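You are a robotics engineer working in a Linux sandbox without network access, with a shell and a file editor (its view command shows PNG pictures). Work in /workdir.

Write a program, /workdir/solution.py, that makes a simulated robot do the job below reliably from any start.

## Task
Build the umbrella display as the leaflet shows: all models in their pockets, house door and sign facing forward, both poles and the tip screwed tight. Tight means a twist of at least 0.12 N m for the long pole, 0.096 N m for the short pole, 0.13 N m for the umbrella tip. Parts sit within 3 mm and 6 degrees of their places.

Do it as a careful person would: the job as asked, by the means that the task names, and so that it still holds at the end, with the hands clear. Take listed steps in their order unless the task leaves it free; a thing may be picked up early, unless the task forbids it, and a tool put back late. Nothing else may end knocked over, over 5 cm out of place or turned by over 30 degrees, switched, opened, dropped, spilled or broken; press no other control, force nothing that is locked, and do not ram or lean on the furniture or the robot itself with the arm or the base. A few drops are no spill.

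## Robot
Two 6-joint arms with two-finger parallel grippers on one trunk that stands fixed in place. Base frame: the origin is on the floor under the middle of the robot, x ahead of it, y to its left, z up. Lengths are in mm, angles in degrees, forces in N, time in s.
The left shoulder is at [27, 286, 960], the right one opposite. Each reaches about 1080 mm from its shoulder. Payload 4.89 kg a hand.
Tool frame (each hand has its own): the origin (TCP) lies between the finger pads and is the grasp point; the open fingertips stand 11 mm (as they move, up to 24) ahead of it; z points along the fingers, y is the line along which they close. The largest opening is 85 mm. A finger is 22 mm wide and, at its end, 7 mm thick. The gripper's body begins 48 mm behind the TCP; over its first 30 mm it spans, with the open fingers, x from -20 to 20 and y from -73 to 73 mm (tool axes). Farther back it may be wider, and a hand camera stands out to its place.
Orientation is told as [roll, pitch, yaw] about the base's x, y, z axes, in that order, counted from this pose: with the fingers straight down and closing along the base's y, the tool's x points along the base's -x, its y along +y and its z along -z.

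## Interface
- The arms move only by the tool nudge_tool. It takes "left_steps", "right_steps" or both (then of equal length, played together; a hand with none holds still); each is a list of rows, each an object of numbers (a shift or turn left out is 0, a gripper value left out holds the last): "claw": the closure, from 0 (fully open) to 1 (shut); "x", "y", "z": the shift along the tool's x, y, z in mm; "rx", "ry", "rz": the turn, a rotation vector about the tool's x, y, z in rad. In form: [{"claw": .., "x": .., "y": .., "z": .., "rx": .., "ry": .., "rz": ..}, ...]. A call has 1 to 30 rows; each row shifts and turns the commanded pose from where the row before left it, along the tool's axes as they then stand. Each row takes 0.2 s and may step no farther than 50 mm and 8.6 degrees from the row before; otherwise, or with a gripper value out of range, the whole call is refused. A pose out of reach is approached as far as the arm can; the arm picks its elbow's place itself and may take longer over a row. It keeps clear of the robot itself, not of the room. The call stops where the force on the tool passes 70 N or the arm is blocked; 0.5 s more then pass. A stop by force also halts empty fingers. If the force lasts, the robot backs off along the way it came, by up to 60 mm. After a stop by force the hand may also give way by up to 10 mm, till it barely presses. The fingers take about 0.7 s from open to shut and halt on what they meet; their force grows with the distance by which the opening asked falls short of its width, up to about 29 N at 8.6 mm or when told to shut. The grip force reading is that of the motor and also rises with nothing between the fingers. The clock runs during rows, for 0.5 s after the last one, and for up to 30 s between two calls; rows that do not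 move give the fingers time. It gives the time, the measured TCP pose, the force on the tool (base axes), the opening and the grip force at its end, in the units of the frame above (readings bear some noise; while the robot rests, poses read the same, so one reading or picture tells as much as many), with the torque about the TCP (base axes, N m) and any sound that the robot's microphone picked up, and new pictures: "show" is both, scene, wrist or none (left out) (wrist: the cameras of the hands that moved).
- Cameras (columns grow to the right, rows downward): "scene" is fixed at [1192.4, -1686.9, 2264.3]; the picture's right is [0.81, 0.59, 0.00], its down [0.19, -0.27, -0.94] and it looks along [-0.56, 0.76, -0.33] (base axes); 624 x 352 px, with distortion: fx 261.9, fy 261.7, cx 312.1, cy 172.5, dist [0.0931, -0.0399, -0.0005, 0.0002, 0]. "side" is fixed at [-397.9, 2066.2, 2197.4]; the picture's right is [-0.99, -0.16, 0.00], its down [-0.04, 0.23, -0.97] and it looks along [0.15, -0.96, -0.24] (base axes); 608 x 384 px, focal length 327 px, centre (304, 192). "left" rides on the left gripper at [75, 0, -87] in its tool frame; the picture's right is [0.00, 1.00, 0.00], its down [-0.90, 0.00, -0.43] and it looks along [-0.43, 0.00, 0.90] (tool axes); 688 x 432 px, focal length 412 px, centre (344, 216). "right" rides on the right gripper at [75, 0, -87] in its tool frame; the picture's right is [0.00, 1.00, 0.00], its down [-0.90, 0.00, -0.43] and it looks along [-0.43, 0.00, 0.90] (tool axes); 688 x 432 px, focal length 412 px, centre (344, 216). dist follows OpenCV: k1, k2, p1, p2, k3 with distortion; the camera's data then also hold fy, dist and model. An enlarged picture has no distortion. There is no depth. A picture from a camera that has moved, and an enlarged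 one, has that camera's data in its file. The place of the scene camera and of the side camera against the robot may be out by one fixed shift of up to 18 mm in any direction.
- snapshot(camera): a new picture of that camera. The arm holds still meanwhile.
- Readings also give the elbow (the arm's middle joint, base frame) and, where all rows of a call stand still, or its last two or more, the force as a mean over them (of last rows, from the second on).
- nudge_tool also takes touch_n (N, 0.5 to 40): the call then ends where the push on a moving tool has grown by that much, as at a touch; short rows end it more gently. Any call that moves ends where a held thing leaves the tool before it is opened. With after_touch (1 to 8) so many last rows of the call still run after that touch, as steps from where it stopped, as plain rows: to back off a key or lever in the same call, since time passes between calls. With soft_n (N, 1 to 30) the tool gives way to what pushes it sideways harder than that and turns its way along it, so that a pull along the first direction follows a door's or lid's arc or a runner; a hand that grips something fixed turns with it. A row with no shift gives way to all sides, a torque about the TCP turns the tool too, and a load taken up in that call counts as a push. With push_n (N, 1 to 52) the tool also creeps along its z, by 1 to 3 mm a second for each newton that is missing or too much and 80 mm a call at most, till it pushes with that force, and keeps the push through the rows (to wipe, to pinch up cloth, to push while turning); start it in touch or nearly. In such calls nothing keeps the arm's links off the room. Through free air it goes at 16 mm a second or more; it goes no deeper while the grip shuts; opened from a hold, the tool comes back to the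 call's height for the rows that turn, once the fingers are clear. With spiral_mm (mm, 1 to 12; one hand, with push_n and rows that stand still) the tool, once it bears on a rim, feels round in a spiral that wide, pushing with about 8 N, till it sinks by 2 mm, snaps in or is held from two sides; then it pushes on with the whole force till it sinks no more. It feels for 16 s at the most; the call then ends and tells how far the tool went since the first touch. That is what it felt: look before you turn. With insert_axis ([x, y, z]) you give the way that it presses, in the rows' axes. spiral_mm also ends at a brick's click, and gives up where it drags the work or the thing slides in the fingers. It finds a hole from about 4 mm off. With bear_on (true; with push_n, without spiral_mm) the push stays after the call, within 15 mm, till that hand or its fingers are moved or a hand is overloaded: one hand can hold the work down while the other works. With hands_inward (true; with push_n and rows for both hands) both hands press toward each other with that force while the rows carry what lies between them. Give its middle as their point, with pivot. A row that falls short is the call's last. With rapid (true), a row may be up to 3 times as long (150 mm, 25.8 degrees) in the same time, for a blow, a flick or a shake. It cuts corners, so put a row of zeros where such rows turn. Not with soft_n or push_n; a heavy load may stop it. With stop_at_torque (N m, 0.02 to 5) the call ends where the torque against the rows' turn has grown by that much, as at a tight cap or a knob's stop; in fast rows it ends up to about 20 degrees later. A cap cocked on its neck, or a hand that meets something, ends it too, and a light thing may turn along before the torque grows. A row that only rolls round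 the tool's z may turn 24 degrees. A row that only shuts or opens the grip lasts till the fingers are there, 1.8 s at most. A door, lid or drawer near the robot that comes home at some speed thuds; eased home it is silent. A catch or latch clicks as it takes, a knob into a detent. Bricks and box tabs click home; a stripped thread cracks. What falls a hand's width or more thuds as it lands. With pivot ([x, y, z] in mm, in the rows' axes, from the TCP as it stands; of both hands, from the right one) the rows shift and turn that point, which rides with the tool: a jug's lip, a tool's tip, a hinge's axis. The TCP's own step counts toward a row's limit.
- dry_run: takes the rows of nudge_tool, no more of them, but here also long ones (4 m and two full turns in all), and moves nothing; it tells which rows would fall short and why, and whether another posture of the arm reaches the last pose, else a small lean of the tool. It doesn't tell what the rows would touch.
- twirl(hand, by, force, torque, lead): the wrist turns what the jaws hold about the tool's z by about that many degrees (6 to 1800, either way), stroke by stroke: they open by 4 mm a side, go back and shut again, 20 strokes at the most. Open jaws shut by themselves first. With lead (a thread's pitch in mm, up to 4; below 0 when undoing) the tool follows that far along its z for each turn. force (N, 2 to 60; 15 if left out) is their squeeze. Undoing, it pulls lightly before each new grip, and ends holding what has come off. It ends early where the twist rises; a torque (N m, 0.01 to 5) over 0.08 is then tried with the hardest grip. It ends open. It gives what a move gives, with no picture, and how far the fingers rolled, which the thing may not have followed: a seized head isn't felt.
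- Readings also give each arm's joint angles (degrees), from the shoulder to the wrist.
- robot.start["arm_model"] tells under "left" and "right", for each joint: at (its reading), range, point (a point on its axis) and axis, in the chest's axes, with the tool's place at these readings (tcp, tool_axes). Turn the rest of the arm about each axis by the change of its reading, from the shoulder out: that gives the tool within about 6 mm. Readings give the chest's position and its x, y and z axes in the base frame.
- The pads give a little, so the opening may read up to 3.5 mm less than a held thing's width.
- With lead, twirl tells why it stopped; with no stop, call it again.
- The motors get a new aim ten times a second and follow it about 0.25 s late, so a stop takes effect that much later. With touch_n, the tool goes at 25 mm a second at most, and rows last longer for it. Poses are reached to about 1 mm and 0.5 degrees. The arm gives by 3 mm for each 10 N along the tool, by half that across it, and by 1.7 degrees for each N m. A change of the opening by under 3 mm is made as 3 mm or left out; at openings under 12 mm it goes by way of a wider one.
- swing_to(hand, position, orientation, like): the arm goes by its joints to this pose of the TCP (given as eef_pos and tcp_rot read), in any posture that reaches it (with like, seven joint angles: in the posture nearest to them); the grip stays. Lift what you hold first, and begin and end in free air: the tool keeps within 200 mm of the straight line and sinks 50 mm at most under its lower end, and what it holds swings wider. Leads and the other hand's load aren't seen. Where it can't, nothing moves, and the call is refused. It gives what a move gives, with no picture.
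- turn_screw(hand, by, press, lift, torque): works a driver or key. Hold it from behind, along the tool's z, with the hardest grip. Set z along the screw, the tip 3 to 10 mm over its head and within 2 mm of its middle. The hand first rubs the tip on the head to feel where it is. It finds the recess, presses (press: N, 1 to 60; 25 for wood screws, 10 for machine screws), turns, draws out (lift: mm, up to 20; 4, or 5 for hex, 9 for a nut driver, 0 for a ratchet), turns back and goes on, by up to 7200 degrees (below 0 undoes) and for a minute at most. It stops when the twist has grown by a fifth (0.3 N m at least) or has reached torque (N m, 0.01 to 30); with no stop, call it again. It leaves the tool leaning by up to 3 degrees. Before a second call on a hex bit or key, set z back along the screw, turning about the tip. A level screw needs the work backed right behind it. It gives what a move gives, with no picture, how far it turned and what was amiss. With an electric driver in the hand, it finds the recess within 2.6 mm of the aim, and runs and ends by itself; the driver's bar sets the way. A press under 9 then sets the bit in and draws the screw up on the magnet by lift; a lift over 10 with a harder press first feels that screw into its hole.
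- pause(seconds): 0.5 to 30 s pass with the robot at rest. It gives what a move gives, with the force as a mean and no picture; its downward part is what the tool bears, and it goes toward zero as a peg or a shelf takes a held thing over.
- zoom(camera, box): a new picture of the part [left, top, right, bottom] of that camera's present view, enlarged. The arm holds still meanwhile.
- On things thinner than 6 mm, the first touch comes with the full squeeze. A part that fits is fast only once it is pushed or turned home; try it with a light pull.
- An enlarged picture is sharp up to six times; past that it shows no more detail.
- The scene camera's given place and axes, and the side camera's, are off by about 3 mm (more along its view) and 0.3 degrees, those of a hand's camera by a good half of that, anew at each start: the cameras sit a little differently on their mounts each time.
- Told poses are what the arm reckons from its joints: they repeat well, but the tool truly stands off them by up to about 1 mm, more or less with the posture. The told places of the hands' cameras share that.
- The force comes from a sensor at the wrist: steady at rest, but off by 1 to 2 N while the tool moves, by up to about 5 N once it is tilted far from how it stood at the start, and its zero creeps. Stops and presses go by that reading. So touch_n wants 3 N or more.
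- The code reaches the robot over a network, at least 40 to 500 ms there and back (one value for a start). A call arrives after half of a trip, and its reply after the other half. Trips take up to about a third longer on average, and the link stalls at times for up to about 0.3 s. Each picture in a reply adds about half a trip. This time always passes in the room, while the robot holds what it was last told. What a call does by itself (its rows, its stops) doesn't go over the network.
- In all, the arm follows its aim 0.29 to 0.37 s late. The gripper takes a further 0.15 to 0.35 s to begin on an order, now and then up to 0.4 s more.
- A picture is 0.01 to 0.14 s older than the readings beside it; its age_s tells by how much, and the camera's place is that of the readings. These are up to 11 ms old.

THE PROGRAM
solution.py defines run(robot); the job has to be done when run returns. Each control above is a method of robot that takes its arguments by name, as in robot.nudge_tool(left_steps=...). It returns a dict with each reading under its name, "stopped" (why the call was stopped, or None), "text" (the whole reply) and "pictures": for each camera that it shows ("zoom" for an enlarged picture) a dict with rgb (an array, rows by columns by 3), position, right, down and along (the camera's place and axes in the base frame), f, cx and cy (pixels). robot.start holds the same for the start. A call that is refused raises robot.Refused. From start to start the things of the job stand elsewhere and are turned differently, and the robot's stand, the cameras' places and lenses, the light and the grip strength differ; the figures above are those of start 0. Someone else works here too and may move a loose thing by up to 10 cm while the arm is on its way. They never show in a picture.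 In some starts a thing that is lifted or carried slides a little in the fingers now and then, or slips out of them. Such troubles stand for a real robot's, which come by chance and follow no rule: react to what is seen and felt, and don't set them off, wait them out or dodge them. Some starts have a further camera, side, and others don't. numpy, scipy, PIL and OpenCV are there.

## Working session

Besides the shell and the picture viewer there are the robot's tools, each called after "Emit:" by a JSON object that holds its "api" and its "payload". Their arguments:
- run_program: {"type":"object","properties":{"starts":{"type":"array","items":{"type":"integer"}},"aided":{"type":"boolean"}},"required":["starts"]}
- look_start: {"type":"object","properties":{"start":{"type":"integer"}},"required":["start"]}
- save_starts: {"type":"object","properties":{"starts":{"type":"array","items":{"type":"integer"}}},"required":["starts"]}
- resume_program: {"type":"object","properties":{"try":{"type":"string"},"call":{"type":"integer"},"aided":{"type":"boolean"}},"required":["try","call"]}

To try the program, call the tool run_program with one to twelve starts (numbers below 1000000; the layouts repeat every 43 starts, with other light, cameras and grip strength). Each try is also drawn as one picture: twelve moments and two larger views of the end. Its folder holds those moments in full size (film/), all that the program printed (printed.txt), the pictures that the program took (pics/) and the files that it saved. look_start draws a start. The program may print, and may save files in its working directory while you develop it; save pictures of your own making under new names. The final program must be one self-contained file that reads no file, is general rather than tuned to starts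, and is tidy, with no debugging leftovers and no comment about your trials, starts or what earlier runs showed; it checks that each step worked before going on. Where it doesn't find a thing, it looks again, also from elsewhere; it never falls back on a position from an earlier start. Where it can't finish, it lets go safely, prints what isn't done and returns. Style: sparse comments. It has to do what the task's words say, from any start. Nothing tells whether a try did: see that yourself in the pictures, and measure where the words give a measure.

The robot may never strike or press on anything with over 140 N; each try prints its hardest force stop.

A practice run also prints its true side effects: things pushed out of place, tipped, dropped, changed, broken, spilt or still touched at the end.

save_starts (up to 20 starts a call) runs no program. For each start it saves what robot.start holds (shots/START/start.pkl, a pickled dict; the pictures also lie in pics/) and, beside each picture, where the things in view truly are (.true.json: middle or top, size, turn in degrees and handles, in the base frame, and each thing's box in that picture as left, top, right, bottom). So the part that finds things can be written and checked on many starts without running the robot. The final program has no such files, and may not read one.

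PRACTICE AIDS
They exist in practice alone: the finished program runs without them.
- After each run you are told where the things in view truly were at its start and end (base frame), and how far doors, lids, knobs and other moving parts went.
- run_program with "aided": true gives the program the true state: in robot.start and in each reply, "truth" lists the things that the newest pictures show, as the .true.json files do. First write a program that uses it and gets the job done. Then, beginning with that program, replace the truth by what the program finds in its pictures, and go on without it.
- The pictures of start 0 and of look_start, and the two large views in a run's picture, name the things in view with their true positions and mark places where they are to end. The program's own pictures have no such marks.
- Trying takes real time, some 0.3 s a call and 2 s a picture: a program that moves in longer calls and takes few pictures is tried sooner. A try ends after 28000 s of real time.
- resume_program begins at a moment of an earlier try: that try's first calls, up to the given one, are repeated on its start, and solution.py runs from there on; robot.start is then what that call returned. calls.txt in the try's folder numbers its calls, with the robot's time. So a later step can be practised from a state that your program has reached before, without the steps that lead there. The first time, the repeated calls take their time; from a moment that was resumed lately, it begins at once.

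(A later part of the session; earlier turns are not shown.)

```bash
cd /workdir && cat src/d_arm.py src/e_plan.py; cat dev/debug.py dev/ed.py brief.sh show.sh
```

```text
# ---------------------------------------------------------------- arms

UPPER_ARM, FOREARM, SIDE_STEP, WRIST_LINK, HAND_LENGTH = 425.0, 392.2, 133.5, 100.0, 242.0
FELL_SHORT = 'the arm fell short'


class Arm:
    def __init__(self, robot, hand):
        self.robot, self.hand = robot, hand
        self.side = 1 if hand == 'left' else -1
        self.root = np.add(robot.start['chest position'], robot.start['arm_model'][hand]['point'][0])
        self.read(robot.start)
        self.aim = self.at.copy()
        self.lens_fix = np.eye(4)
        self.table_colour, self.calibrated = None, False
        self.load = self.hold = self.hold_view = self.lay = None
        self.grip_width = 0

    def read(self, reply):
        self.reply = reply
        rot = Rotation.from_euler('xyz', reply[self.hand + '_tcp_rot'], degrees=True).as_matrix()
        self.at = pose(reply[self.hand + '_eef_pos'], rot) @ DOWN
        self.width = reply[self.hand + '_grip_width']
        self.force = np.array(reply[self.hand + '_wrist_force'], float)
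        return reply

    def joints(self, T, roll_limit=2.9):
        """Azimuth, shoulder, elbow, wrist pitch, wrist lean and roll for a tool pose; None out of reach."""
        z = T[:3, 2]
        w = T[:3, 3] - HAND_LENGTH * z - self.root
        radius = math.hypot(w[0], w[1])
        if radius < 230:
            return None
        azimuth = math.atan2(w[1], w[0]) + self.side * math.asin(SIDE_STEP / radius)
        out = np.array([math.cos(azimuth), math.sin(azimuth), 0])
        lean = math.asin(np.clip(z[1] * out[0] - z[0] * out[1], -1, 1))
        pitch = math.atan2(-z @ out, -z[2])
        link = out * math.cos(pitch) - UP * math.sin(pitch)
        w = w - WRIST_LINK * link
        far, high = w @ out, w[2]
        c = (far ** 2 + high ** 2 - UPPER_ARM ** 2 - FOREARM ** 2) / (2 * UPPER_ARM * FOREARM)
        if not -0.8 < c < 0.95 or abs(lean) > 1.1 or not -1.75 < pitch < 1.1:
            return None
        elbow = math.acos(c)
        shoulder = math.atan2(far, high) - math.atan2(FOREARM * math.sin(elbow), UPPER_ARM + FOREARM * c)
        roll = math.atan2(-T[:3, 1] @ link, -T[:3, 0] @ link)
        return np.array([azimuth, shoulder, elbow, pitch, lean, roll]) if abs(roll) < roll_limit else None

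    def chain(self, q):
        """Frames at the elbow, the two wrist joints and the TCP."""
        azimuth, shoulder, elbow, pitch, lean, roll = np.degrees(q)
        A = pose(self.root) @ turn('z', azimuth) @ turn('y', shoulder) @ shift(z=UPPER_ARM) @ turn('y', elbow)
        B = A @ shift(0, -self.side * SIDE_STEP, FOREARM) @ turn('y', pitch - shoulder - elbow)
        C = B @ shift(WRIST_LINK) @ turn('x', lean) @ turn('z', roll) @ DOWN
        return A, B, C, C @ shift(z=HAND_LENGTH)

    def links(self, q):
        """Points along the middle of the forearm and the wrist."""
        A, B, C, _ = self.chain(q)
        return np.vstack([apply(A, [(0, 0, FOREARM * k) for k in (0.5, 0.75, 1)]), B[:3, 3], apply(C, [(0, 0, 0), (0, 0, 45)])])

    def arc(self, A, B, step):
        """Poses on the way from A to B by the joints, which never winds the wrist past its stop."""
        qa, qb = self.joints(A, 4), self.joints(B, 4)
        if qa is None or qb is None:
            return None
        probe = [self.chain(qa + (qb - qa) * i / 6)[3] for i in range(7)]
        n = max(1, *(math.ceil(6.3 * max(gap(a, b) / step, angle(a, b) / 7.5)) for a, b in zip(probe, probe[1:])))
        return [self.chain(qa + (qb - qa) * i / n)[3] for i in range(1, n)] + [B]

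    def nudge(self, rows, **options):
        return self.read(self.robot.nudge_tool(**{self.hand + '_steps': rows}, **options))

    def resync(self):
        """Takes up the commanded pose again after a move that ended elsewhere."""
        self.aim = pose(self.at[:3, 3], (self.aim if angle(self.at, self.aim) < 0.8 else self.at)[:3, :3])

    def follow(self, way, rest=1, **options):
        """Runs through the poses; returns why it was stopped, or None."""
        poses = []
        for T in way:
            poses += between(poses[-1] if poses else self.aim, T, 48, 8.4)
        poses += [poses[-1]] * rest
        for i in range(0, len(poses), 30):
            rows, start = [], self.aim
            for T in poses[i:i + 30]:
                rows.append(dict(zip(('x', 'y', 'z', 'rx', 'ry', 'rz'), map(float, untwist(inv(self.aim) @ T)))))
                self.aim = T
            stopped = self.nudge(rows, **options)['stopped']
            if gap(self.at, self.aim) > 5 + gap(start, self.aim) / 60 or angle(self.at, self.aim) > 2.5:
                stopped = stopped or FELL_SHORT
            if stopped or gap(self.at, self.aim) > 2 and gap(start, self.aim) > 20:
                self.resync()
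            if stopped:
                return stopped
        return None

    def line(self, T, step=25, **options):
        return self.follow(between(self.aim, T, step), **options)

    def toward(self, T, step=25, **options):
        """Moves by what still parts the measured pose from T."""
        return self.line(T @ inv(self.at) @ self.aim, step, **options)

    def settle(self, T, point=(0, 0, 0)):
        """Brings a point that rides with the tool as near to its place under T as the arm's coarse steps allow."""
        for tolerance in (0.3, 0.3, 0.4, 0.5, 0.6, 0.7):
            miss, turned = apply(T, point) - apply(self.at, point), angle(self.at, T) > 0.55
            if norm(miss[:2]) < tolerance and abs(miss[2]) < 0.7 and not turned:
                return
            stopped = self.toward(T, 5) if turned else self.line(pose(miss * (1 if norm(miss) > 2 else 0.7)) @ self.aim, 5)
            if stopped:
                raise Trouble(stopped)

    def press(self, force, spiral):
        """Pushes straight down, feeling round for the way in."""
        self.nudge([{}] * 3, push_n=force, spiral_mm=spiral, insert_axis=[float(v) for v in -self.at[2, :3]])
        self.resync()

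    def grip(self, width):
        self.nudge([{'claw': float(np.clip(1 - width / 85, 0, 1))}])


# ---------------------------------------------------------------- planning

Plan = namedtuple('Plan', 'cost arm grip lying pick opening goal')
CROWDING = {12: 0, 7: 0.2, 4: 0.8, 2: 2.5, 1: 5}  # cost of working with that much clearance
HOVER, DRAG = 45, 20


def takes(part, T):
    """Cost, grip, the part's pose and the tool's pose for each way to take the part at T."""
    T = levelled(part, T)
    for grip in part.grips:
        if grip.axis is not None:
            spins = [0, 180]
        elif abs(T[2, 2]) > 0.85:
            spins = range(0, 360, 15)
        else:
            spins = [math.degrees(math.atan2(T[2, 1], T[2, 0])) + a for a in (0, 180)]
        for spin in spins:
            if grip.axis is None:
                lying, across = T, (T @ turn('z', spin))[:3, Y]
                if not part.period:
                    lying = T @ turn('z', spin)
            else:
                lying, across = T, T[:3, grip.axis] * (-1 if spin else 1)
            if abs(across[2]) > 0.4:
                continue
            down = across * across[2] - UP
            square = max((s * T[:3, k] for k in range(3) for s in (1, -1)), key=lambda v: v @ down)
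            down = square if square @ down > 0.9 and abs(square @ across) < 0.01 else down / norm(down)
            frame = pose(apply(T, grip.point), np.column_stack([np.cross(across, down), across, down]))
            for tilt, (rank, depth) in product(range(-60, 61, 15), enumerate(grip.depths)):
                for side in (0, 4, -4, 8, -8) if tilt or abs(T[2, 2]) < 0.85 else (0,):
                    pick = frame @ turn('y', tilt) @ shift(side, 0, depth - fingertip(grip.width))
                    shallow = max(1.5 - depth - 5 * abs(pick[:3, Z] @ T[:3, Z]), 0) * (grip.axis is None)
                    yield grip.cost + (lean_of(pick) / 30) ** 2 + rank + (side / 5) ** 2 + 5 * shallow, grip, lying, pick


def fits(part, hold, width):
    """Whether the shut fingers touch the part only with their pads."""
    points = apply(inv(hold), hand_points(round(width) + 3))
    points = points[norm(points - part.model.centre) < part.model.radius + 2]
    return all(((points @ s.normals.T + s.offsets).max(1) > 1).all() for s in part.model.solids)


def elbow_room(arm, room, T, width, opening):
    """The clearance of the hand at T, opened that far and free to shut; 0 if it can't get there from above."""
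    q = arm.joints(T)
    if q is None or arm.joints(shift(z=HOVER) @ T) is None or not room.above(arm.links(q), 60, 62):
        return 0
    return room.clearance(apply(T @ shift(z=fingertip(width) - fingertip(opening)), hand_points(round(opening))))


def placing(arm, room, part, hold, width, goals, roll=0):
    """The cheapest of the goal poses for a part held like this, with its cost."""
    options, best = [], (math.inf, None)
    for goal in goals:
        T = goal @ inv(hold)
        q = arm.joints(T) if -T[2, 2] > 0.2 else None
        if q is not None and arm.joints(shift(z=part.entry + 30) @ T) is not None:
            options.append(((lean_of(T) / 30) ** 2 + abs(q[5]) / 8 + abs(q[5] - roll) / 8 + q[4] ** 2 + max(q[3], 0), T, goal))
    for cost, T, goal in sorted(options, key=lambda o: o[0]):
        if cost >= best[0]:
            break
        cost += CROWDING.get(elbow_room(arm, room, T, width, min(width + 6, 85)), math.inf)
        if cost < best[0]:
            best = cost, goal
    return best


def plan_move(arms, room, part, T, goals):
    """The cheapest way for one hand to take the part at T and set it down at one of the goals."""
    best, fitting, placings = None, {}, {}
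    for cost, grip, lying, pick in sorted(takes(part, T), key=lambda t: t[0]):
        if best and cost >= best.cost:
            break
        hold = inv(pick) @ lying
        key = (hold.round(2) + 0.0).tobytes()
        for arm in arms:
            q = arm.joints(pick)
            if q is not None and key not in fitting:
                fitting[key] = fits(part, hold, grip.width)
            if q is None or not fitting[key]:
                continue
            if (arm, key) not in placings:
                placings[arm, key] = placing(arm, room, part, hold, grip.width, goals)
            total = cost + placings[arm, key][0] + abs(q[5]) / 8 + q[4] ** 2 + max(q[3], 0) + 1.5 * (arm.side < 0)
            for play in (7, 4, 2):
                if total + CROWDING[play] >= (best.cost if best else math.inf):
                    break
                opening = min(grip.width + 2 * play + 1, 85)
                clear = min(elbow_room(arm, room, pick, grip.width, opening), play + 5 * (play == 7))
                if clear and (not best or total + CROWDING[clear] < best.cost):
                    best = Plan(total + CROWDING[clear], arm, grip, lying, pick, opening, placings[arm, key][1])
    return best


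def plan_drag(arms, room, part):
    """An arm, its pose with the shut fingertips on the part, and a shift that draws the part into the open."""
    points, spot = apply(part.pose, part.skin), apply(part.pose, part.anchor)
    spot[2] = points[norm(points[:, :2] - spot[:2]) < 9, 2].max()
    free = cv2.distanceTransform((room.heights[1] < points[:, 2].min() + 4).astype(np.uint8), cv2.DIST_L2, 5)

    def openness(course):
        way = [points + turn('z', course)[:3, X] * DRAG * k for k in (0.3, 0.6, 1)]
        return np.sqrt(np.minimum(free[map_cells(np.vstack(way))], 40)).mean()

    for course in sorted(range(0, 360, 15), key=openness)[:-7:-1]:
        move = pose(turn('z', course)[:3, X] * DRAG)
        for ahead, roll, arm in product((0, 3), (0, 180, 90, 270), arms):
            T = pose(spot) @ turn('z', course) @ shift(ahead, 0, fingertip(0)) @ turn('z', roll) @ DOWN
            if elbow_room(arm, room, T, 0, 0) and elbow_room(arm, room, move @ T, 0, 0):
                return arm, T, move
    raise Trouble('no hand can take the %s' % part.name)


def route(arm, room, goal):
    """Poses that take the hand and its load to the goal, as low as is safely clear; None if there are none."""
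    points = hand_points(round(min(arm.width, 85)))[::3]
    if arm.load:
        points = np.vstack([points, apply(arm.hold, arm.load.skin)])

    def raised(T, level):
        T = shift(z=max(level - T[2, 3], 0)) @ T
        inward = (arm.root - T[:3, 3]) * (1, 1, 0)
        return next((U for U in (pose(inward / norm(inward) * d) @ T for d in range(0, 150, 10)) if arm.joints(U, 4) is not None), T)

    def clear(T):
        q = arm.joints(T, 4)
        return q is not None and room.above(apply(T, points), 25, 18) and room.above(arm.links(q), 60, 75)

    lowest = min(arm.aim[2, 3], goal[2, 3])
    for level in np.arange(lowest if arm.load else max(lowest, TABLE + 125), 1250, 10 if arm.load else 20):
        A, B = raised(arm.aim, level), raised(goal, level)
        arc = arm.arc(A, B, 32 if arm.load else 46)
        if arc and clear(A) and all(map(clear, arc)):
            up, down = between(arm.aim, A, 25), between(B, goal, 20)
            return up * (gap(arm.aim, A) > 0.1) + arc + down * (gap(B, goal) > 0.1)
    return None


def vantages(arm, room, centre, stand_off, leans=(0, 20, 40)):
    """Lean and pose for each way in which the arm can look at the point."""
    outward = math.degrees(math.atan2(*(centre - arm.root)[1::-1]))
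    for lean, yaw in product(leans, range(-150, 151, 15)):
        T = pose(centre) @ turn('z', outward) @ turn('y', -lean) @ turn('z', yaw) @ DOWN @ shift(22, 0, -stand_off)
        q = arm.joints(T)
        if q is not None and room.above(apply(T, hand_points(85)[::3]), 25, 20) and room.above(arm.links(q), 60, 80):
            yield lean, T


# ================= DEBUG (dev builds only)
import time as _time, pickle as _pickle, os as _os
np.set_printoptions(precision=2, suppress=True, linewidth=200)
_D = dict(n=0, truth={}, job=None, clock=0, calls=0)
_NAME = {'base': 'display base', 'house': 'display house', 'boat': 'display boat', 'sign': 'display sign', 'car': 'display car', 'canopy': 'umbrella canopy', 'tip': 'umbrella tip'}
_print = print
def print(*a):
    if _D.get('replay') or str(a[0]).startswith(('Not done', 'The display', 'Stopped')): _print(*a)
    if not _D.get('replay'):
        with open('log.txt', 'a') as f: _print(*a, file=f)
def _p(*a): print('[%3d]' % _D['calls'], *a)
def _tw(T): return np.r_[T[:3, 3], np.degrees(untwist(T)[3:])].round(2)
def _err(t):
    x = _D['truth'].get(_NAME.get(t.name, t.name))
    if not x or t.pose is None: return ''
    return 'err %s yaw %.0f tilt %.0f/%s' % ((apply(t.pose, t.model.centre) - x['centre']).round(1), (heading(t.pose) - x['yaw'] + t.period / 2) % t.period - t.period / 2 if t.period else 0, lean_of(t.pose), x['tilt'])
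def _rec(k, kw, out):
    if _D.get('replay'): return
    o = dict(out); o['pictures'] = {c: {a: b for a, b in p.items() if a != 'rgb'} for c, p in out.get('pictures', {}).items()}
    with open('replies.pkl', 'ab') as f: _pickle.dump((k, kw, o), f)
class _Robot:
    def __init__(s, r): s.r = r; s.start = r.start; s.Refused = r.Refused
    def __getattr__(s, k):
        def f(**kw):
            out = getattr(s.r, k)(**kw); _D['calls'] += 1; _D['clock'] = out.get('clock', _D['clock'])
            for t in out.get('truth', []): _D['truth'][t['name']] = t
            _rec(k, kw, out)
            if k == 'twirl' or 'push_n' in kw: _p('   ', k, {a: b for a, b in kw.items() if 'steps' not in a and a != 'insert_axis'}, 'TIGHT' if 'torque asked' in out['text'] else '', [(a, out[a]) for a in out if 'rolled' in a or 'went' in a], out.get('left_eef_pos'))
            elif out.get('stopped') and 'as much as was asked' not in out['stopped']: _p('    stopped:', out['stopped'][:150], out.get('left_eef_pos'), out.get('left_wrist_force'))
            for a in out:
                if 'sound' in a or 'heard' in a: _p('    sound', out[a])
            return out
        return f
def _wrap(cls, name, after=None, before=None):
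    f = getattr(cls, name)
    def g(self, *a, **k):
        if before: before(self, *a, **k)
        r = f(self, *a, **k)
        if after: after(self, r, *a, **k)
        return r
    setattr(cls, name, g)
def _overlay(job, view, *a):
    _D['job'] = job; _D['view'] = view
    im = view.rgb[:, :, ::-1].copy(); sc = job.scene()
    for i, own in enumerate(sc):
        if own[0] in (job.leaflet.model, job.neighbour.model): continue
        p = outline(view, [own], sc[:i] + sc[i + 1:])[0]
        if len(p): im[view.index(view.project(p))] = (255, 0, 255)
    cv2.imwrite('o%03d.jpg' % _D['calls'], im[::-1, ::-1])
_wrap(Job, 'look', lambda j, v, *a: _overlay(j, v))
_wrap(Job, 'survey', lambda j, r: _p('survey', [(t.name, _err(t) if t.pose is not None else None) for t in j.kit if t.pose is None or norm(apply(t.pose, t.model.centre) - _D['truth'].get(_NAME.get(t.name, t.name), dict(centre=apply(t.pose, t.model.centre)))['centre']) > 8]))
_wrap(Job, 'calibrate', lambda j, r, arm: _p('calibrated', arm.hand, _tw(arm.lens_fix), _tw(j.base.pose)))
_wrap(Job, 'find', lambda j, r, t, v, least: j.table_top is not None and _p('  find%d' % len(v), '%.2f' % r, v[-1].arm.hand[0], None if t.pose is None else t.pose[:3, 3].round(1), 'off', None if t.pose is None else np.round(j.offset(t, t.pose), 1), _err(t)))
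_wrap(Job, 'take', lambda j, r, p, pl, *a: _p('  took', p.name, 'width', pl.arm.width), lambda j, p, pl, *a: _p('  plan', p.name, pl.arm.hand, 'cost %.1f' % pl.cost, 'grip', pl.grip.axis, pl.grip.width, 'open', pl.opening, 'lean %.0f/%.0f' % (lean_of(pl.pick), lean_of(pl.goal @ inv(pl.lying) @ pl.pick)), 'goal', pl.goal[:3, 3]))
def _hold(j, r, arm):
    v = _D['view']; _overlay(j, v); x = _D['truth'].get(_NAME.get(arm.load.name, arm.load.name))
    err = apply(inv(v.tool), [apply(v.tool @ arm.hold, arm.load.model.centre), x['centre']]) if x else np.zeros((2, 3))
    _p('  hold', 'stayed %.2f' % stayed(_D['ref'], v, arm.load.model, _D['hold']), 'same %.1f' % (arm.hold - _D['hold'])[1, 3] if arm.hold_view is _D['ref'] else _tw(arm.hold @ inv(_D['hold']))[3:].round(1).tolist() + [round(gap(arm.hold, _D['hold']), 1)], 'q %.2f' % agreement([v], arm.load.model, v.tool @ arm.hold, j.scene(arm.load))[0], 'est-true', (err[0] - err[1]).round(1), 'tilt %.0f/%s' % (lean_of(v.tool @ arm.hold), x and x['tilt']), 'off', _tw(inv(j.base.pose @ arm.load.seat) @ arm.at @ arm.hold)[:3].round(1))
    _D['holds'].append((_D['refcall'] if _D['ref'] is _D.get('ref0') else _D['refcall'], _D['calls'], arm.load.name, _D['hold'], arm.hold, [(t.name, t.pose) for t in j.things if t.pose is not None]))
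    if arm.hold_view is not _D['ref']: _D['refcall'] = _D['calls']
    if not _D.get('replay'): _pickle.dump(_D['holds'], open('holds.pkl', 'wb'))
_D['holds'] = []
_wrap(Job, 'check_hold', _hold, lambda j, arm: _D.update(hold=arm.hold, ref=arm.hold_view))
_wrap(Job, 'fit_hold', lambda j, r, arm, view, *a: view is arm.hold_view and _D.update(refcall=_D['calls']))
_wrap(Job, 'install', lambda j, r, p: _p('INSTALLED' if r else 'FAILED', p.name, 'cpu %.0f' % _time.process_time()), lambda j, p: _p('==', p.name))
_wrap(Job, 'drag', None, lambda j, p: _p('  DRAG', p.name))
_run = run
def run(robot):
    for t in robot.start.get('truth', []): _D['truth'][t['name']] = t
    _rec('start', {}, robot.start)
    _run(_Robot(robot))
def sub(path, old, new):
    s=open('/workdir/src/'+path).read(); assert s.count(old)==1, (s.count(old), path, old[:70]); open('/workdir/src/'+path,'w').write(s.replace(old,new))
def cut(path, a, b, new):
    s=open('/workdir/src/'+path).read(); assert s.count(a)==1,(s.count(a),a); i=s.index(a); j=s.index(b,i+1) if b else len(s); open('/workdir/src/'+path,'w').write(s[:i]+new+s[j:])
#!/bin/bash
# only the unusual lines of runs
for r in "$@"; do echo "#### $r"; ./show.sh $r | grep -v 'find[12] 0.[5-9].* l \|hold stayed \(0.[6-9]\|1\).* same\|took\|INSTALLED\| short -\| short [01]\.\|review\|== \|calibrated left\|survey \[\]\|twirl\|wiggle \[[2-9].* [2-9]\|plan .* left cost [01]\.\|short 9.[0-9]\|short 1[89]\|spiral_mm.*-1[08]\.\|display is built' | cut -c1-150; done
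#!/bin/bash
f=$1/log.txt; [ -f $f ] || f=$1/printed.txt
grep -v 'changed by as much' $f | sed -e 's/  */ /g' -e 's/\[ /[/g' -e 's/ \]/]/g' -e 's/ [0-9]*s\]/]/' -e "s/'hand': //; s/'force': 15, //; s/, 'lead': 1.25//; s/the \(left\|right\) tool went since the first touch/went/; s/nudge_tool {'push_n': 8, /{/" | cut -c1-200
```

```bash
cd /workdir && ls runs | tail -40; cat dev/t_peck.py; for r in runs/023_* runs/025_*; do echo -n "$r: "; grep -c wiggle $r/log.txt; done
```

```text
021_start6
021_start7
022_start10
022_start11
022_start12
022_start13
022_start14
022_start15
022_start16
022_start17
022_start18
022_start5
022_start8
022_start9
023_start17
023_start19
023_start20
023_start21
023_start22
023_start23
023_start24
023_start25
023_start26
023_start27
023_start28
023_start9
024_start24
024_start27
025_start29
025_start30
025_start31
025_start43
025_start44
025_start45
025_start46
025_start47
025_start48
025_start49
025_start50
025_start51
# true offset of the held part from the true stud/pocket at each guarded descent
exec(open('dev/views.py').read())
run,name,a,b=sys.argv[1],sys.argv[2],int(sys.argv[3]),int(sys.argv[4])
rec=records(run); truth={}; last=None
for i,(k,kw,o) in enumerate(rec):
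    for t in o.get('truth',[]): truth[t['name']]=t
    if not a<=i<=b: continue
    if k=='snapshot':
        h=kw['camera']; j=i
        while h+'_eef_pos' not in rec[j][2]: j-=1
        last=(np.array(rec[j][2][h+'_eef_pos']),np.array(truth[name]['centre']),[t['name'] for t in o['truth'] if 'pole' in t['name'] or 'canopy' in t['name'] or 'base' in t['name']])
    if k=='nudge_tool' and last:
        h='left' if 'left_steps' in kw else 'right'
        p=last[1]+np.array(o[h+'_eef_pos'])-last[0]
        if 'touch_n' in kw and kw['touch_n']!=5: print(i,'part at',p.round(1),'F',o[h+'_wrist_force'],[ (n[-6:],truth[n]['centre']) for n in sys.argv[5:]])
runs/023_start17: 4
runs/023_start19: 10
runs/023_start20: 4
runs/023_start21: 4
runs/023_start22: 5
runs/023_start23: 5
runs/023_start24: 3
runs/023_start25: 3
runs/023_start26: 3
runs/023_start27: 4
runs/023_start28: 3
runs/023_start9: 3
runs/025_start29: 3
runs/025_start30: 5
runs/025_start31: 3
runs/025_start43: 3
runs/025_start44: 3
runs/025_start45: 3
runs/025_start46: 5
runs/025_start47: 3
runs/025_start48: 24
runs/025_start49: 3
runs/025_start50: 5
runs/025_start51: 3
```

```bash
cd /workdir && ./show.sh runs/025_start48 | grep -n 'short\|wiggle\|==\|does not' | sed -n 1,90p
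```

```text
3:[29] == house
10: short -0.8 [0.4 0.3 1.]
14:[61] == boat
21: short -0.3 [0.1 1.4 1.1]
25:[90] == sign
32: short 3.1 [0.5 -0.9 0.6]
33: short -1.2 [0.7 -0.8 3.2]
37:[121] == car
44: short -1.2 [-0.9 0.1 1.1]
48:[148] == foot ring
55: short 9.2 [-0.9 -1. 1.5]
56: short 9.2 [-1.2 -1.1 1.5]
58: short -1.0 [-0.1 -1.1 1.7]
62:[184] == long pole
72: short 4.9 [0. 0.5 0.7]
73: wiggle [-0.8 0.3]
75: short 4.9 [0.5 -0.1 1.6]
76: wiggle [-0.2 -0.1]
78: short 4.6 [-0.2 0.1 0.2]
79: wiggle [-0.1 0.3]
81: short 0.8 [-1.6 -0.7 0.3]
82: wiggle [3.3 4.6]
90:[292] == short pole
93:[297] plan short pole left cost 0.6 grip None 16 open 31 lean 15/15 goal [789.92 105.85 845.47]
94:[310] took short pole width 15.9
97: short 3.5 [0.3 0.2 0.5]
98: wiggle [-0.6 3.6]
100: short 4.2 [-0.3 -0.2 1.6]
101: wiggle [0.7 0.]
103: short 4.1 [-0.6 0.5 1.1]
104: wiggle [0.4 0.2]
106: short 4.2 [0. 0.2 0.8]
107: wiggle [-0.1 0.9]
109: short 4.2 [-0.8 -1.1 1.4]
110: wiggle [0.5 -0.1]
112: short 4.1 [1. -0.3 1.3]
113: wiggle [0.4 0.7]
115: short 4.0 [1. 0.5 0.9]
116: wiggle [-0.8 0.8]
118: short 4.1 [0.1 0.4 1.]
119: wiggle [-1. 1.1]
121: short 4.0 [1. -0.3 0.]
122: wiggle [0. 0.8]
123:short pole: the short pole does not go in
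127:[418] plan short pole left cost 0.1 grip None 16 open 31 lean 0/0 goal [789.75 105.28 845.78]
128:[430] took short pole width 15.6
131: short -0.1 [0.3 0. 0.4]
132: wiggle [4.5 5.1]
139:[464] INSTALLED short pole cpu 120
144:[471] == house
148:[475] == boat
150:[475] == sign
152:[475] == car
154:[475] == foot ring
156:[475] == long pole
158:[475] == short pole
159:[475] INSTALLED short pole cpu 126
160:[475] == canopy
167: short 19.0 [-0.5 0.2 0.9]
168: short 18.3 [-1.4 0.2 0.3]
170: short 0.5 [0.4 -0.1 2.5]
175:[517] == tip
182: short 3.3 [-0.6 0.5 0.9]
183: wiggle [-0.1 -0.3]
185: short 4.0 [0. -0.1 1.9]
186: wiggle [0.9 0.]
188: short 4.4 [-0.2 -0.1 1.2]
189: wiggle [0. 0.7]
191: short 4.1 [-0.1 -0.2 1.5]
192: wiggle [0.6 0.]
194: short 4.2 [0.2 0.8 0.8]
195: wiggle [-0.8 1.4]
197: short 3.9 [-0.1 -0.4 1.8]
198: wiggle [0.6 0.5]
200: short 4.3 [-0.2 -0.1 1.1]
201: wiggle [-0.3 0.1]
203: short 4.0 [0.8 0.2 1.3]
204: wiggle [-0.3 0.4]
206: short 4.1 [0.1 -0.1 0.5]
207: wiggle [-0. 0.6]
208:tip: the tip does not go in
218: short -1.2 [0.6 -0.5 1.6]
219: wiggle [4.1 3.]
233: review short pole 0.00 0.00 0.0 [0.1 0. 0.1 0.]
```

```bash
cd /workdir && ./show.sh runs/025_start48 | sed -n 62,135p; python dev/t_peck.py runs/025_start48 'short pole' 310 470 'long pole'
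```

```text
[184] == long pole
[186] find1 0.90 l [894.4 -157.6 749.7] off [282.7 -21. 0.2 0.] err [0.6 0.4 0.2] yaw 0 tilt 0/0
[188] find2 0.89 l [893.8 -157.9 750.8] off [282.8 -19.8 0. 0.] err [-0.2 0.1 1.3] yaw 0 tilt 0/0
[202] calibrated right [-1.8 -0.88 -0.84 -0.04 0.29 -0.01] [770.72 102.86 739.88 -0.01 0.05 -90.12]
[204] find1 0.71 r [893.8 -160.1 750.2] off [282.4 -19.5 0.2 0.] err [-0.3 -2. 0.7] yaw 0 tilt 0/0
[207] find2 0.72 r [894. -160. 750.5] off [282.4 -19.2 0.2 0.] err [-0.1 -2. 1.] yaw 0 tilt 0/0
[207] plan long pole left cost 2.0 grip None 16 open 31 lean 30/30 goal [790.75 102.8 774.87]
[221] took long pole width 15.9
[223] hold stayed 0.82 same 0.2 q 0.82 est-true [0.1 0.2 -1.1] tilt 1/1 off [-0.3 1. 29.5]
[226] hold stayed 0.80 same -0.1 q 0.78 est-true [-0.1 -0.5 -1.2] tilt 0/0 off [0.2 0.5 15.7]
 short 4.9 [0. 0.5 0.7]
 wiggle [-0.8 0.3]
[235] hold stayed 0.72 same -0.2 q 0.81 est-true [-0.4 -0.2 -0.6] tilt 0/0 off [0. 1.4 16.4]
 short 4.9 [0.5 -0.1 1.6]
 wiggle [-0.2 -0.1]
[245] hold stayed 0.79 same -0.1 q 0.82 est-true [-0.7 0.1 -0.6] tilt 0/0 off [-1.3 -1.3 16.5]
 short 4.6 [-0.2 0.1 0.2]
 wiggle [-0.1 0.3]
[256] hold stayed 0.78 same 0.2 q 0.81 est-true [0.4 0. -0.7] tilt 0/0 off [-1.3 -0.6 16.]
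 short 0.8 [-1.6 -0.7 0.3]
 wiggle [3.3 4.6]
[270] find1 0.89 l [789.9 105.2 775.5] off [0.2 5. 0.3 0.] err [0.1 0.1 1.] yaw 0 tilt 0/0
[272] find2 0.86 l [789.8 105.3 775.8] off [0.3 5.1 0.3 0.] err [-0. 0.2 1.3] yaw 0 tilt 0/0
[284] twirl {'left', 'by': 1020, 'torque': 0.22} [('fingers rolled', 1020.0)] [789.7, 104.9, 843.9]
[285] twirl {'left', 'by': 1020, 'torque': 0.22} TIGHT [('fingers rolled', 438.0)] [790.0, 105.1, 842.8]
[290] find1 0.87 l [789.8 105.6 770.6] off [0.2 0.1 0.2 0.] err [-0.1 0.6 1.1] yaw 0 tilt 0/0
[292] find2 0.82 l [789.8 105.6 770.7] off [0.3 0.2 0.2 0.] err [-0.1 0.5 1.2] yaw 0 tilt 0/0
[292] INSTALLED long pole cpu 101
[292] == short pole
[294] find1 0.94 l [868. -112.4 750.4] off [231.6 -90.5 0.3 0.] err [0.1 0.6 0.9] yaw 0 tilt 0/0
[297] find2 0.92 l [868.1 -112.5 750.2] off [231.7 -90.6 0.3 0.] err [0.2 0.4 0.7] yaw 0 tilt 0/0
[297] plan short pole left cost 0.6 grip None 16 open 31 lean 15/15 goal [789.92 105.85 845.47]
[310] took short pole width 15.9
[312] hold stayed 0.83 same 0.2 q 0.82 est-true [-0.1 0.1 -1.4] tilt 0/0 off [0.4 1.1 30.3]
[315] hold stayed 0.78 same -0.6 q 0.90 est-true [0.2 0.4 -0.8] tilt 0/0 off [-0.1 0. 15.6]
 short 3.5 [0.3 0.2 0.5]
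 wiggle [-0.6 3.6]
[327] hold stayed 0.80 same 0.4 q 0.90 est-true [0.2 0.2 -1.] tilt 0/0 off [1.1 0.8 15.9]
 short 4.2 [-0.3 -0.2 1.6]
 wiggle [0.7 0.]
[335] hold stayed 0.71 same -0.0 q 0.91 est-true [0.3 0.5 -1.1] tilt 0/0 off [-0.1 -1. 16.]
 short 4.1 [-0.6 0.5 1.1]
 wiggle [0.4 0.2]
[346] hold stayed 0.77 same 0.1 q 0.83 est-true [0.1 0.5 -0.8] tilt 0/0 off [-2. 0. 15.7]
 short 4.2 [0. 0.2 0.8]
 wiggle [-0.1 0.9]
[355] hold stayed 0.74 same 0.1 q 0.81 est-true [0. -0. -1.] tilt 0/0 off [1.5 -1.3 15.9]
 short 4.2 [-0.8 -1.1 1.4]
 wiggle [0.5 -0.1]
[367] hold stayed 0.72 same -0.3 q 0.87 est-true [0.7 0.3 -0.8] tilt 0/0 off [0.9 3.7 15.5]
 short 4.1 [1. -0.3 1.3]
 wiggle [0.4 0.7]
[377] hold stayed 0.67 same 0.1 q 0.92 est-true [0.6 -0.2 -0.6] tilt 0/0 off [-1.7 -2.5 16.4]
 short 4.0 [1. 0.5 0.9]
 wiggle [-0.8 0.8]
[389] hold stayed 0.67 same -0.2 q 0.66 est-true [0.1 -0.3 -0.9] tilt 0/0 off [1.5 4.5 15.6]
 short 4.1 [0.1 0.4 1.]
 wiggle [-1. 1.1]
[398] hold stayed 0.63 same 0.0 q 0.76 est-true [-0.3 -0.6 -1.] tilt 0/0 off [-2.3 -3.7 15.8]
 short 4.0 [1. -0.3 0.]
 wiggle [0. 0.8]
short pole: the short pole does not go in
[409] hold stayed 0.73 same 0.1 q 0.80 est-true [0.1 -0.2 -0.4] tilt 0/0 off [95. -196.3 -75.9]
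[416] find1 0.99 l [594.2 8.9 740.8] off [218.1 -99.9 0.2 0.] err [-0.7 -0.1 1.3] yaw 0 tilt 0/0
[418] find2 0.96 l [594.2 8.9 740.7] off [218. -100. 0.2 0.] err [-0.7 -0.1 1.2] yaw 0 tilt 0/0
[418] plan short pole left cost 0.1 grip None 16 open 31 lean 0/0 goal [789.75 105.28 845.78]
[430] took short pole width 15.6
[432] hold stayed 0.91 same -0.2 q 0.78 est-true [-0.1 -0.2 -0.5] tilt 0/0 off [0.8 0.2 32.4]
[435] hold stayed 0.80 same -0.1 q 0.92 est-true [-0.2 0.5 -0.6] tilt 0/0 off [-1.1 -0.8 15.4]
 short -0.1 [0.3 0. 0.4]
 wiggle [4.5 5.1]
[447] find1 0.97 l [789.9 105.6 845.4] off [0.2 5. 0.4 0.] err [0.1 0.6 -0.1] yaw 0 tilt 0/0
[449] find2 0.89 l [789.8 105.7 845.9] off [0.3 5.3 0.5 0.] err [0. 0.5 0.4] yaw 0 tilt 0/0
[456] twirl {'left', 'by': 1020, 'torque': 0.21} [('fingers rolled', 1020.0)] [790.0, 104.9, 898.9]
321 part at [790.2 103.9 886.8] F [1.0, -0.5, -0.1] [('g pole', [790.0, 105.0, 809.0])]
329 part at [792.6 104.4 887.3] F [0.8, -0.7, 0.7] [('g pole', [790.0, 105.0, 809.0])]
340 part at [788.6 105.4 887.1] F [1.0, -0.5, 0.4] [('g pole', [790.0, 105.0, 809.0])]
349 part at [791.3 106.3 887.5] F [1.0, -0.3, 0.3] [('g pole', [790.0, 105.0, 809.0])]
361 part at [789.3 103.1 887.3] F [0.9, -0.8, 0.7] [('g pole', [790.0, 105.0, 809.0])]
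371 part at [793.8 103.6 887.6] F [1.3, -0.5, 0.3] [('g pole', [790.0, 105.0, 809.0])]
383 part at [787.5 105.4 887.6] F [2.1, -0.2, 0.0] [('g pole', [790.0, 105.0, 809.0])]
392 part at [795.2 102.6 887.5] F [0.9, -0.5, 0.2] [('g pole', [790.0, 105.0, 809.0])]
402 part at [786.  106.9 887.2] F [2.5, -0.7, -0.6] [('g pole', [790.0, 105.0, 809.0])]
411 part at [594.4   9.  779. ] F [1.5, -0.1, 0.1] [('g pole', [790.0, 105.0, 809.0])]
423 part at [595.    9.9 732.1] F [1.2, -0.7, -1.3] [('g pole', [790.0, 105.0, 809.0])]
439 part at [790.  104.8 883.5] F [1.4, -1.0, -0.8] [('g pole', [790.0, 105.0, 809.0])]
```

```bash
cd /workdir && ./show.sh runs/025_start48 | sed -n 175,240p; python dev/t_peck.py runs/025_start48 'umbrella tip' 517 700 'short pole' 'umbrella canopy'
```

```text
[517] == tip
[519] find1 0.74 l [594.1 128.6 748.6] off [197.5 -159.1 89.9 0.] err [0.9 0.5 -0.3] yaw 0 tilt 90/90
[521] find2 0.69 l [593.2 128.1 749.8] off [198.3 -158. 89.5 0.] err [-0. 0.1 0.9] yaw 0 tilt 90/90
[521] plan tip left cost 7.6 grip None 17.6 open 32.6 lean 15/75 goal [789.92 105.59 913.18]
[535] took tip width 18.0
[538] hold stayed 0.82 same 1.2 q 0.31 est-true [0.2 1.1 -1.1] tilt 0/0 off [-0.7 0.1 30.9]
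[541] hold stayed 0.64 same -0.2 q 0.32 est-true [0.9 0.5 -1.2] tilt 0/1 off [-0.1 2. 16.]
 short 3.3 [-0.6 0.5 0.9]
 wiggle [-0.1 -0.3]
[550] hold stayed 0.35 [0.0, 3.6, 0.0, 1.3] q 0.47 est-true [-0. 0.4 -1.2] tilt 4/5 off [1.1 0.4 16.9]
 short 4.0 [0. -0.1 1.9]
 wiggle [0.9 0.]
[563] hold stayed 0.89 same 0.1 q 0.46 est-true [-0. 0.5 -1.4] tilt 0/1 off [-0.8 -1.4 16.1]
 short 4.4 [-0.2 -0.1 1.2]
 wiggle [0. 0.7]
[576] hold stayed 0.85 same -0.3 q 0.49 est-true [-0.3 -0.5 -0.9] tilt 0/1 off [-0.9 -0.2 16.2]
 short 4.1 [-0.1 -0.2 1.5]
 wiggle [0.6 0.]
[586] hold stayed 0.83 same 0.4 q 0.47 est-true [0.2 0.1 -1.1] tilt 0/1 off [1.7 -0.2 16.7]
 short 4.2 [0.2 0.8 0.8]
 wiggle [-0.8 1.4]
[595] hold stayed 0.78 same -0.1 q 0.51 est-true [0.2 0.4 -1.2] tilt 0/1 off [0.4 3.6 15.7]
 short 3.9 [-0.1 -0.4 1.8]
 wiggle [0.6 0.5]
[605] hold stayed 0.81 same -0.1 q 0.51 est-true [0.1 -0.1 -1.] tilt 0/1 off [-0.1 -3.1 15.8]
 short 4.3 [-0.2 -0.1 1.1]
 wiggle [-0.3 0.1]
[618] hold stayed 0.17 [0.1, 3.1, -0.0, 3.4] q 0.61 est-true [-0.5 0.2 -1.1] tilt 3/3 off [0.4 3.9 12.4]
 short 4.0 [0.8 0.2 1.3]
 wiggle [-0.3 0.4]
[627] hold stayed 0.87 same -0.0 q 0.58 est-true [0.1 -0.2 -1.7] tilt 0/1 off [-0.5 -4.8 15.9]
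 short 4.1 [0.1 -0.1 0.5]
 wiggle [-0. 0.6]
tip: the tip does not go in
[636] stopped: stopped in row 24 (left hand): the held thing left the tool; the commanded pose is now the measured one [583.8, 48.0, 877.0] [1.4, -0.3, -1.0]
[636] sound thud
tip: stopped in row 24 (left hand): the held thing left the tool; the commanded pose is now the measured one
[640] find1 0.85 l [579.3 63.5 751.4] off [212.9 -157.1 110.8 0.] err [0.2 0.3 -1.9] yaw 0 tilt 69/109
[642] find2 0.88 l [578.3 63.8 753.] off [213.8 -155.5 110.9 0.] err [-0.7 0.7 -0.3] yaw 0 tilt 69/109
[642] plan tip left cost 10.2 grip None 17.6 open 32.6 lean 45/66 goal [788.14 105.67 913.3]
[654] took tip width 18.0
[657] hold stayed 0.61 same -0.3 q 0.18 est-true [1.5 0.1 -0.] tilt 0/2 off [1.5 -0.7 30.]
[660] hold stayed 0.76 same -0.4 q 0.21 est-true [0.5 -0.7 0.4] tilt 0/2 off [0.1 1.2 15.8]
 short -1.2 [0.6 -0.5 1.6]
 wiggle [4.1 3.]
[670] find1 0.62 l [790.6 105.9 912.5] off [0.3 4.3 0.2 0.] err [0.7 0.9 -0.6] yaw 0 tilt 0/0
[672] find2 0.63 l [790.3 105.8 913.6] off [0.6 5.1 1. 0.] err [0.4 0.6 0.6] yaw 0 tilt 1/0
[684] twirl {'left', 'by': 1020, 'torque': 0.18} [('fingers rolled', 1020.0)] [790.5, 105.1, 936.8]
[685] twirl {'left', 'by': 1020, 'torque': 0.18} TIGHT [('fingers rolled', 451.0)] [790.1, 105.3, 935.0]
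[690] find1 0.65 l [790.3 105.4 908.3] off [0.3 -0. 0.3 0.] err [0.3 0.4 0.3] yaw 0 tilt 0/0
[692] find2 0.63 l [790.2 105.8 909.3] off [1.2 1.6 0.2 0.] err [0.2 0.7 1.3] yaw 0 tilt 0/0
[692] INSTALLED tip cpu 161
 review house 0.39 0.56 0.4 [0.1 -0.5 0.1 179.8]
 review boat 0.39 0.37 0.3 [0.7 -0.2 0.1 0.1]
 review sign 0.76 0.84 2.9 [0.2 -0.5 0.2 0.4]
 review car 0.45 0.39 0.9 [0.7 0. 0. 1.3]
 review foot ring 0.20 0.13 0.3 [3.9 -0.1 0.1 0.]
 review long pole 0.00 0.00 0.0 [0.1 0. 0.1 0.]
 review short pole 0.00 0.00 0.0 [0.1 0. 0.1 0.]
 review canopy 0.43 0.80 2.9 [0.5 1.2 0.3 0.]
 review tip 0.60 0.69 3.0 [0.7 0.8 0.5 0.]
The display is built.
526 part at [588.5 115.6 718.4] F [1.9, -0.3, -0.9] [('t pole', [790.0, 105.0, 879.0]), ('canopy', [790.0, 105.0, 880.0])]
544 part at [791.2 104.1 932.4] F [4.4, -0.1, -1.6] [('t pole', [790.0, 105.0, 879.0]), ('canopy', [790.0, 105.0, 880.0])]
557 part at [792.7 104.3 930.9] F [3.9, -0.5, -0.9] [('t pole', [790.0, 105.0, 879.0]), ('canopy', [790.0, 105.0, 880.0])]
570 part at [789.6 105.5 932.3] F [4.5, -0.7, -1.0] [('t pole', [790.0, 105.0, 879.0]), ('canopy', [790.0, 105.0, 880.0])]
580 part at [791.3 106.7 931.8] F [4.0, 0.0, -1.6] [('t pole', [790.0, 105.0, 879.0]), ('canopy', [790.0, 105.0, 880.0])]
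589 part at [791.2 103.9 932.6] F [4.9, -0.4, -1.7] [('t pole', [790.0, 105.0, 879.0]), ('canopy', [790.0, 105.0, 880.0])]
599 part at [794.1 104.5 932.3] F [4.2, -0.2, -0.9] [('t pole', [790.0, 105.0, 879.0]), ('canopy', [790.0, 105.0, 880.0])]
612 part at [788.4 105.7 932.5] F [4.9, -0.6, -1.4] [('t pole', [790.0, 105.0, 879.0]), ('canopy', [790.0, 105.0, 880.0])]
621 part at [796.1 104.6 930.7] F [4.9, -0.2, -2.1] [('t pole', [790.0, 105.0, 879.0]), ('canopy', [790.0, 105.0, 880.0])]
630 part at [787.3 105.9 932.3] F [4.2, -0.8, -2.6] [('t pole', [790.0, 105.0, 879.0]), ('canopy', [790.0, 105.0, 880.0])]
647 part at [584.   49.3 717.8] F [1.3, -0.5, -1.5] [('t pole', [790.0, 105.0, 879.0]), ('canopy', [790.0, 105.0, 880.0])]
662 part at [790.  105.6 927.9] F [4.7, -0.4, -1.0] [('t pole', [790.0, 105.0, 879.0]), ('canopy', [790.0, 105.0, 880.0])]
```

```bash
cd /workdir && for r in runs/022_* runs/023_* runs/025_*; do ./show.sh $r | grep -B1 wiggle | grep -v '^--' | paste - - | awk -v r=$r '{print r, $0}' ; done | sed 's/runs.//' | awk '{a=$(NF-1); b=$NF; gsub(/\[/,"",a); gsub(/\]/,"",b); m=(a+0<b+0)?a+0:b+0; if (!(m>1 && a+b>3.5)) print}'
```

```text
022_start10  short 2.7 [0.1 0.2 1.1]	 wiggle [-0.3 0.1]
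022_start12  short 3.6 [0.3 -0.3 1.3]	 wiggle [-0.1 0.4]
022_start12  short 3.6 [0.2 0.4 1.1]	 wiggle [-1. 0.5]
022_start12  short 3.5 [1.2 -0.4 -0.1]	 wiggle [0.2 0.2]
022_start12  short 3.5 [0.1 -0.5 0.8]	 wiggle [0.7 -0.2]
022_start12  short 3.5 [-0.4 0.2 1.]	 wiggle [0.6 -0.2]
022_start12  short 3.5 [0.3 -0.7 2.1]	 wiggle [0.2 0.2]
022_start13  short 3.0 [-0.6 0.2 1.4]	 wiggle [0.1 -0.3]
022_start13  short 3.1 [1.1 -0.5 1.1]	 wiggle [0.4 1.8]
022_start13  short 3.1 [0. -0.2 1.9]	 wiggle [0.6 0.]
022_start13  short 3.1 [0.3 0.2 0.5]	 wiggle [-0.1 -0.]
022_start13  short 3.1 [0.3 0.3 0.6]	 wiggle [0.4 -0.5]
022_start14  short 4.0 [0. 0.4 -0.5]	 wiggle [0.7 3.1]
022_start14  short 4.1 [-0.7 -0.3 0.6]	 wiggle [0.4 0.2]
022_start15  short 4.6 [-0.7 0.1 0.4]	 wiggle [0.4 0.1]
022_start15  short 5.2 [0.4 -0.6 1.3]	 wiggle [0.4 -0.6]
022_start16  short 3.7 [1. -0.7 0.4]	 wiggle [0.2 0.5]
022_start17  short 3.7 [0.5 0. 1.6]	 wiggle [0.2 0.6]
022_start5  short 4.7 [-0.3 -0.4 0.9]	 wiggle [0.3 -0.2]
022_start5  short 4.7 [0.7 0.1 0.8]	 wiggle [-0.4 0.4]
022_start5  short 4.8 [0.5 0.4 1.6]	 wiggle [-0.2 0.4]
022_start9  short 3.4 [0.6 -0.5 1.]	 wiggle [0.8 -0.]
022_start9  short 3.2 [-0.1 0.1 1.7]	 wiggle [0. 0.2]
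022_start9  short 3.4 [-0.2 -0.3 1.1]	 wiggle [0.6 -0.2]
022_start9  short 3.7 [0.5 0.6 1.2]	 wiggle [0.1 -0.5]
022_start9  short 3.4 [-0.1 0. 0.3]	 wiggle [-0.2 2.6]
022_start9  short 3.4 [-0.1 0.1 0.6]	 wiggle [-0.5 -0.3]
022_start9  short 3.4 [-0.4 0.1 1.4]	 wiggle [-0. -0.1]
022_start9  short 3.2 [0. -0.4 1.2]	 wiggle [0.3 -0.2]
022_start9  short 3.7 [-0.3 0.3 1.]	 wiggle [-0.5 0.4]
023_start17  short 3.9 [0.5 -0.3 1.5]	 wiggle [0.3 -0.2]
023_start19  short 3.8 [-0.3 -0.2 1.3]	 wiggle [-0.3 -0.1]
023_start19  short 3.8 [-0.3 0. 1.]	 wiggle [-0.2 0.]
023_start19  short 4.4 [0.3 -0.3 1.9]	 wiggle [0.5 -0.]
023_start19  short 4.2 [-0.5 0.2 1.8]	 wiggle [0.1 0.3]
023_start19  short 4.0 [-0.3 -0.7 1.8]	 wiggle [0.5 0.]
023_start19  short 4.3 [0.1 -0.7 0.6]	 wiggle [-0. 0.4]
023_start19  short 4.3 [0.1 -0.6 1.]	 wiggle [0.1 0.5]
023_start20  short 2.9 [0.1 0.1 1.]	 wiggle [0.2 0.4]
023_start21  short 3.6 [0.1 0.2 1.5]	 wiggle [-0.1 0.]
023_start22  short 2.6 [0.4 0.1 0.7]	 wiggle [-0.7 0.7]
023_start22  short 2.4 [0.5 -0.9 1.4]	 wiggle [0.5 0.2]
023_start23  short 4.3 [0.3 -0.1 0.9]	 wiggle [0.3 -0.]
023_start23  short 4.2 [0.4 -0.3 1.2]	 wiggle [0.3 0.1]
023_start27  short 3.5 [0.2 -0.3 1.5]	 wiggle [0.1 0.1]
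025_start30  short 3.4 [0.2 0.3 0.4]	 wiggle [-0.5 0.3]
025_start30  short 3.5 [0.6 0.1 0.9]	 wiggle [0.9 0.]
025_start46  short 3.7 [0.1 1.2 1.2]	 wiggle [-1.1 0.2]
025_start46  short 3.8 [0.2 0.4 0.7]	 wiggle [-0.8 0.7]
025_start48  short 4.9 [0. 0.5 0.7]	 wiggle [-0.8 0.3]
025_start48  short 4.9 [0.5 -0.1 1.6]	 wiggle [-0.2 -0.1]
025_start48  short 4.6 [-0.2 0.1 0.2]	 wiggle [-0.1 0.3]
025_start48  short 3.5 [0.3 0.2 0.5]	 wiggle [-0.6 3.6]
025_start48  short 4.2 [-0.3 -0.2 1.6]	 wiggle [0.7 0.]
025_start48  short 4.1 [-0.6 0.5 1.1]	 wiggle [0.4 0.2]
025_start48  short 4.2 [0. 0.2 0.8]	 wiggle [-0.1 0.9]
025_start48  short 4.2 [-0.8 -1.1 1.4]	 wiggle [0.5 -0.1]
025_start48  short 4.1 [1. -0.3 1.3]	 wiggle [0.4 0.7]
025_start48  short 4.0 [1. 0.5 0.9]	 wiggle [-0.8 0.8]
025_start48  short 4.1 [0.1 0.4 1.]	 wiggle [-1. 1.1]
025_start48  short 4.0 [1. -0.3 0.]	 wiggle [0. 0.8]
025_start48  short 3.3 [-0.6 0.5 0.9]	 wiggle [-0.1 -0.3]
025_start48  short 4.0 [0. -0.1 1.9]	 wiggle [0.9 0.]
025_start48  short 4.4 [-0.2 -0.1 1.2]	 wiggle [0. 0.7]
025_start48  short 4.1 [-0.1 -0.2 1.5]	 wiggle [0.6 0.]
025_start48  short 4.2 [0.2 0.8 0.8]	 wiggle [-0.8 1.4]
025_start48  short 3.9 [-0.1 -0.4 1.8]	 wiggle [0.6 0.5]
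025_start48  short 4.3 [-0.2 -0.1 1.1]	 wiggle [-0.3 0.1]
025_start48  short 4.0 [0.8 0.2 1.3]	 wiggle [-0.3 0.4]
025_start48  short 4.1 [0.1 -0.1 0.5]	 wiggle [-0. 0.6]
025_start50  short 3.4 [-0.1 -0.5 1.8]	 wiggle [0.3 0.5]
025_start50  short 3.3 [1. -0.6 1.2]	 wiggle [0.6 0.3]
```

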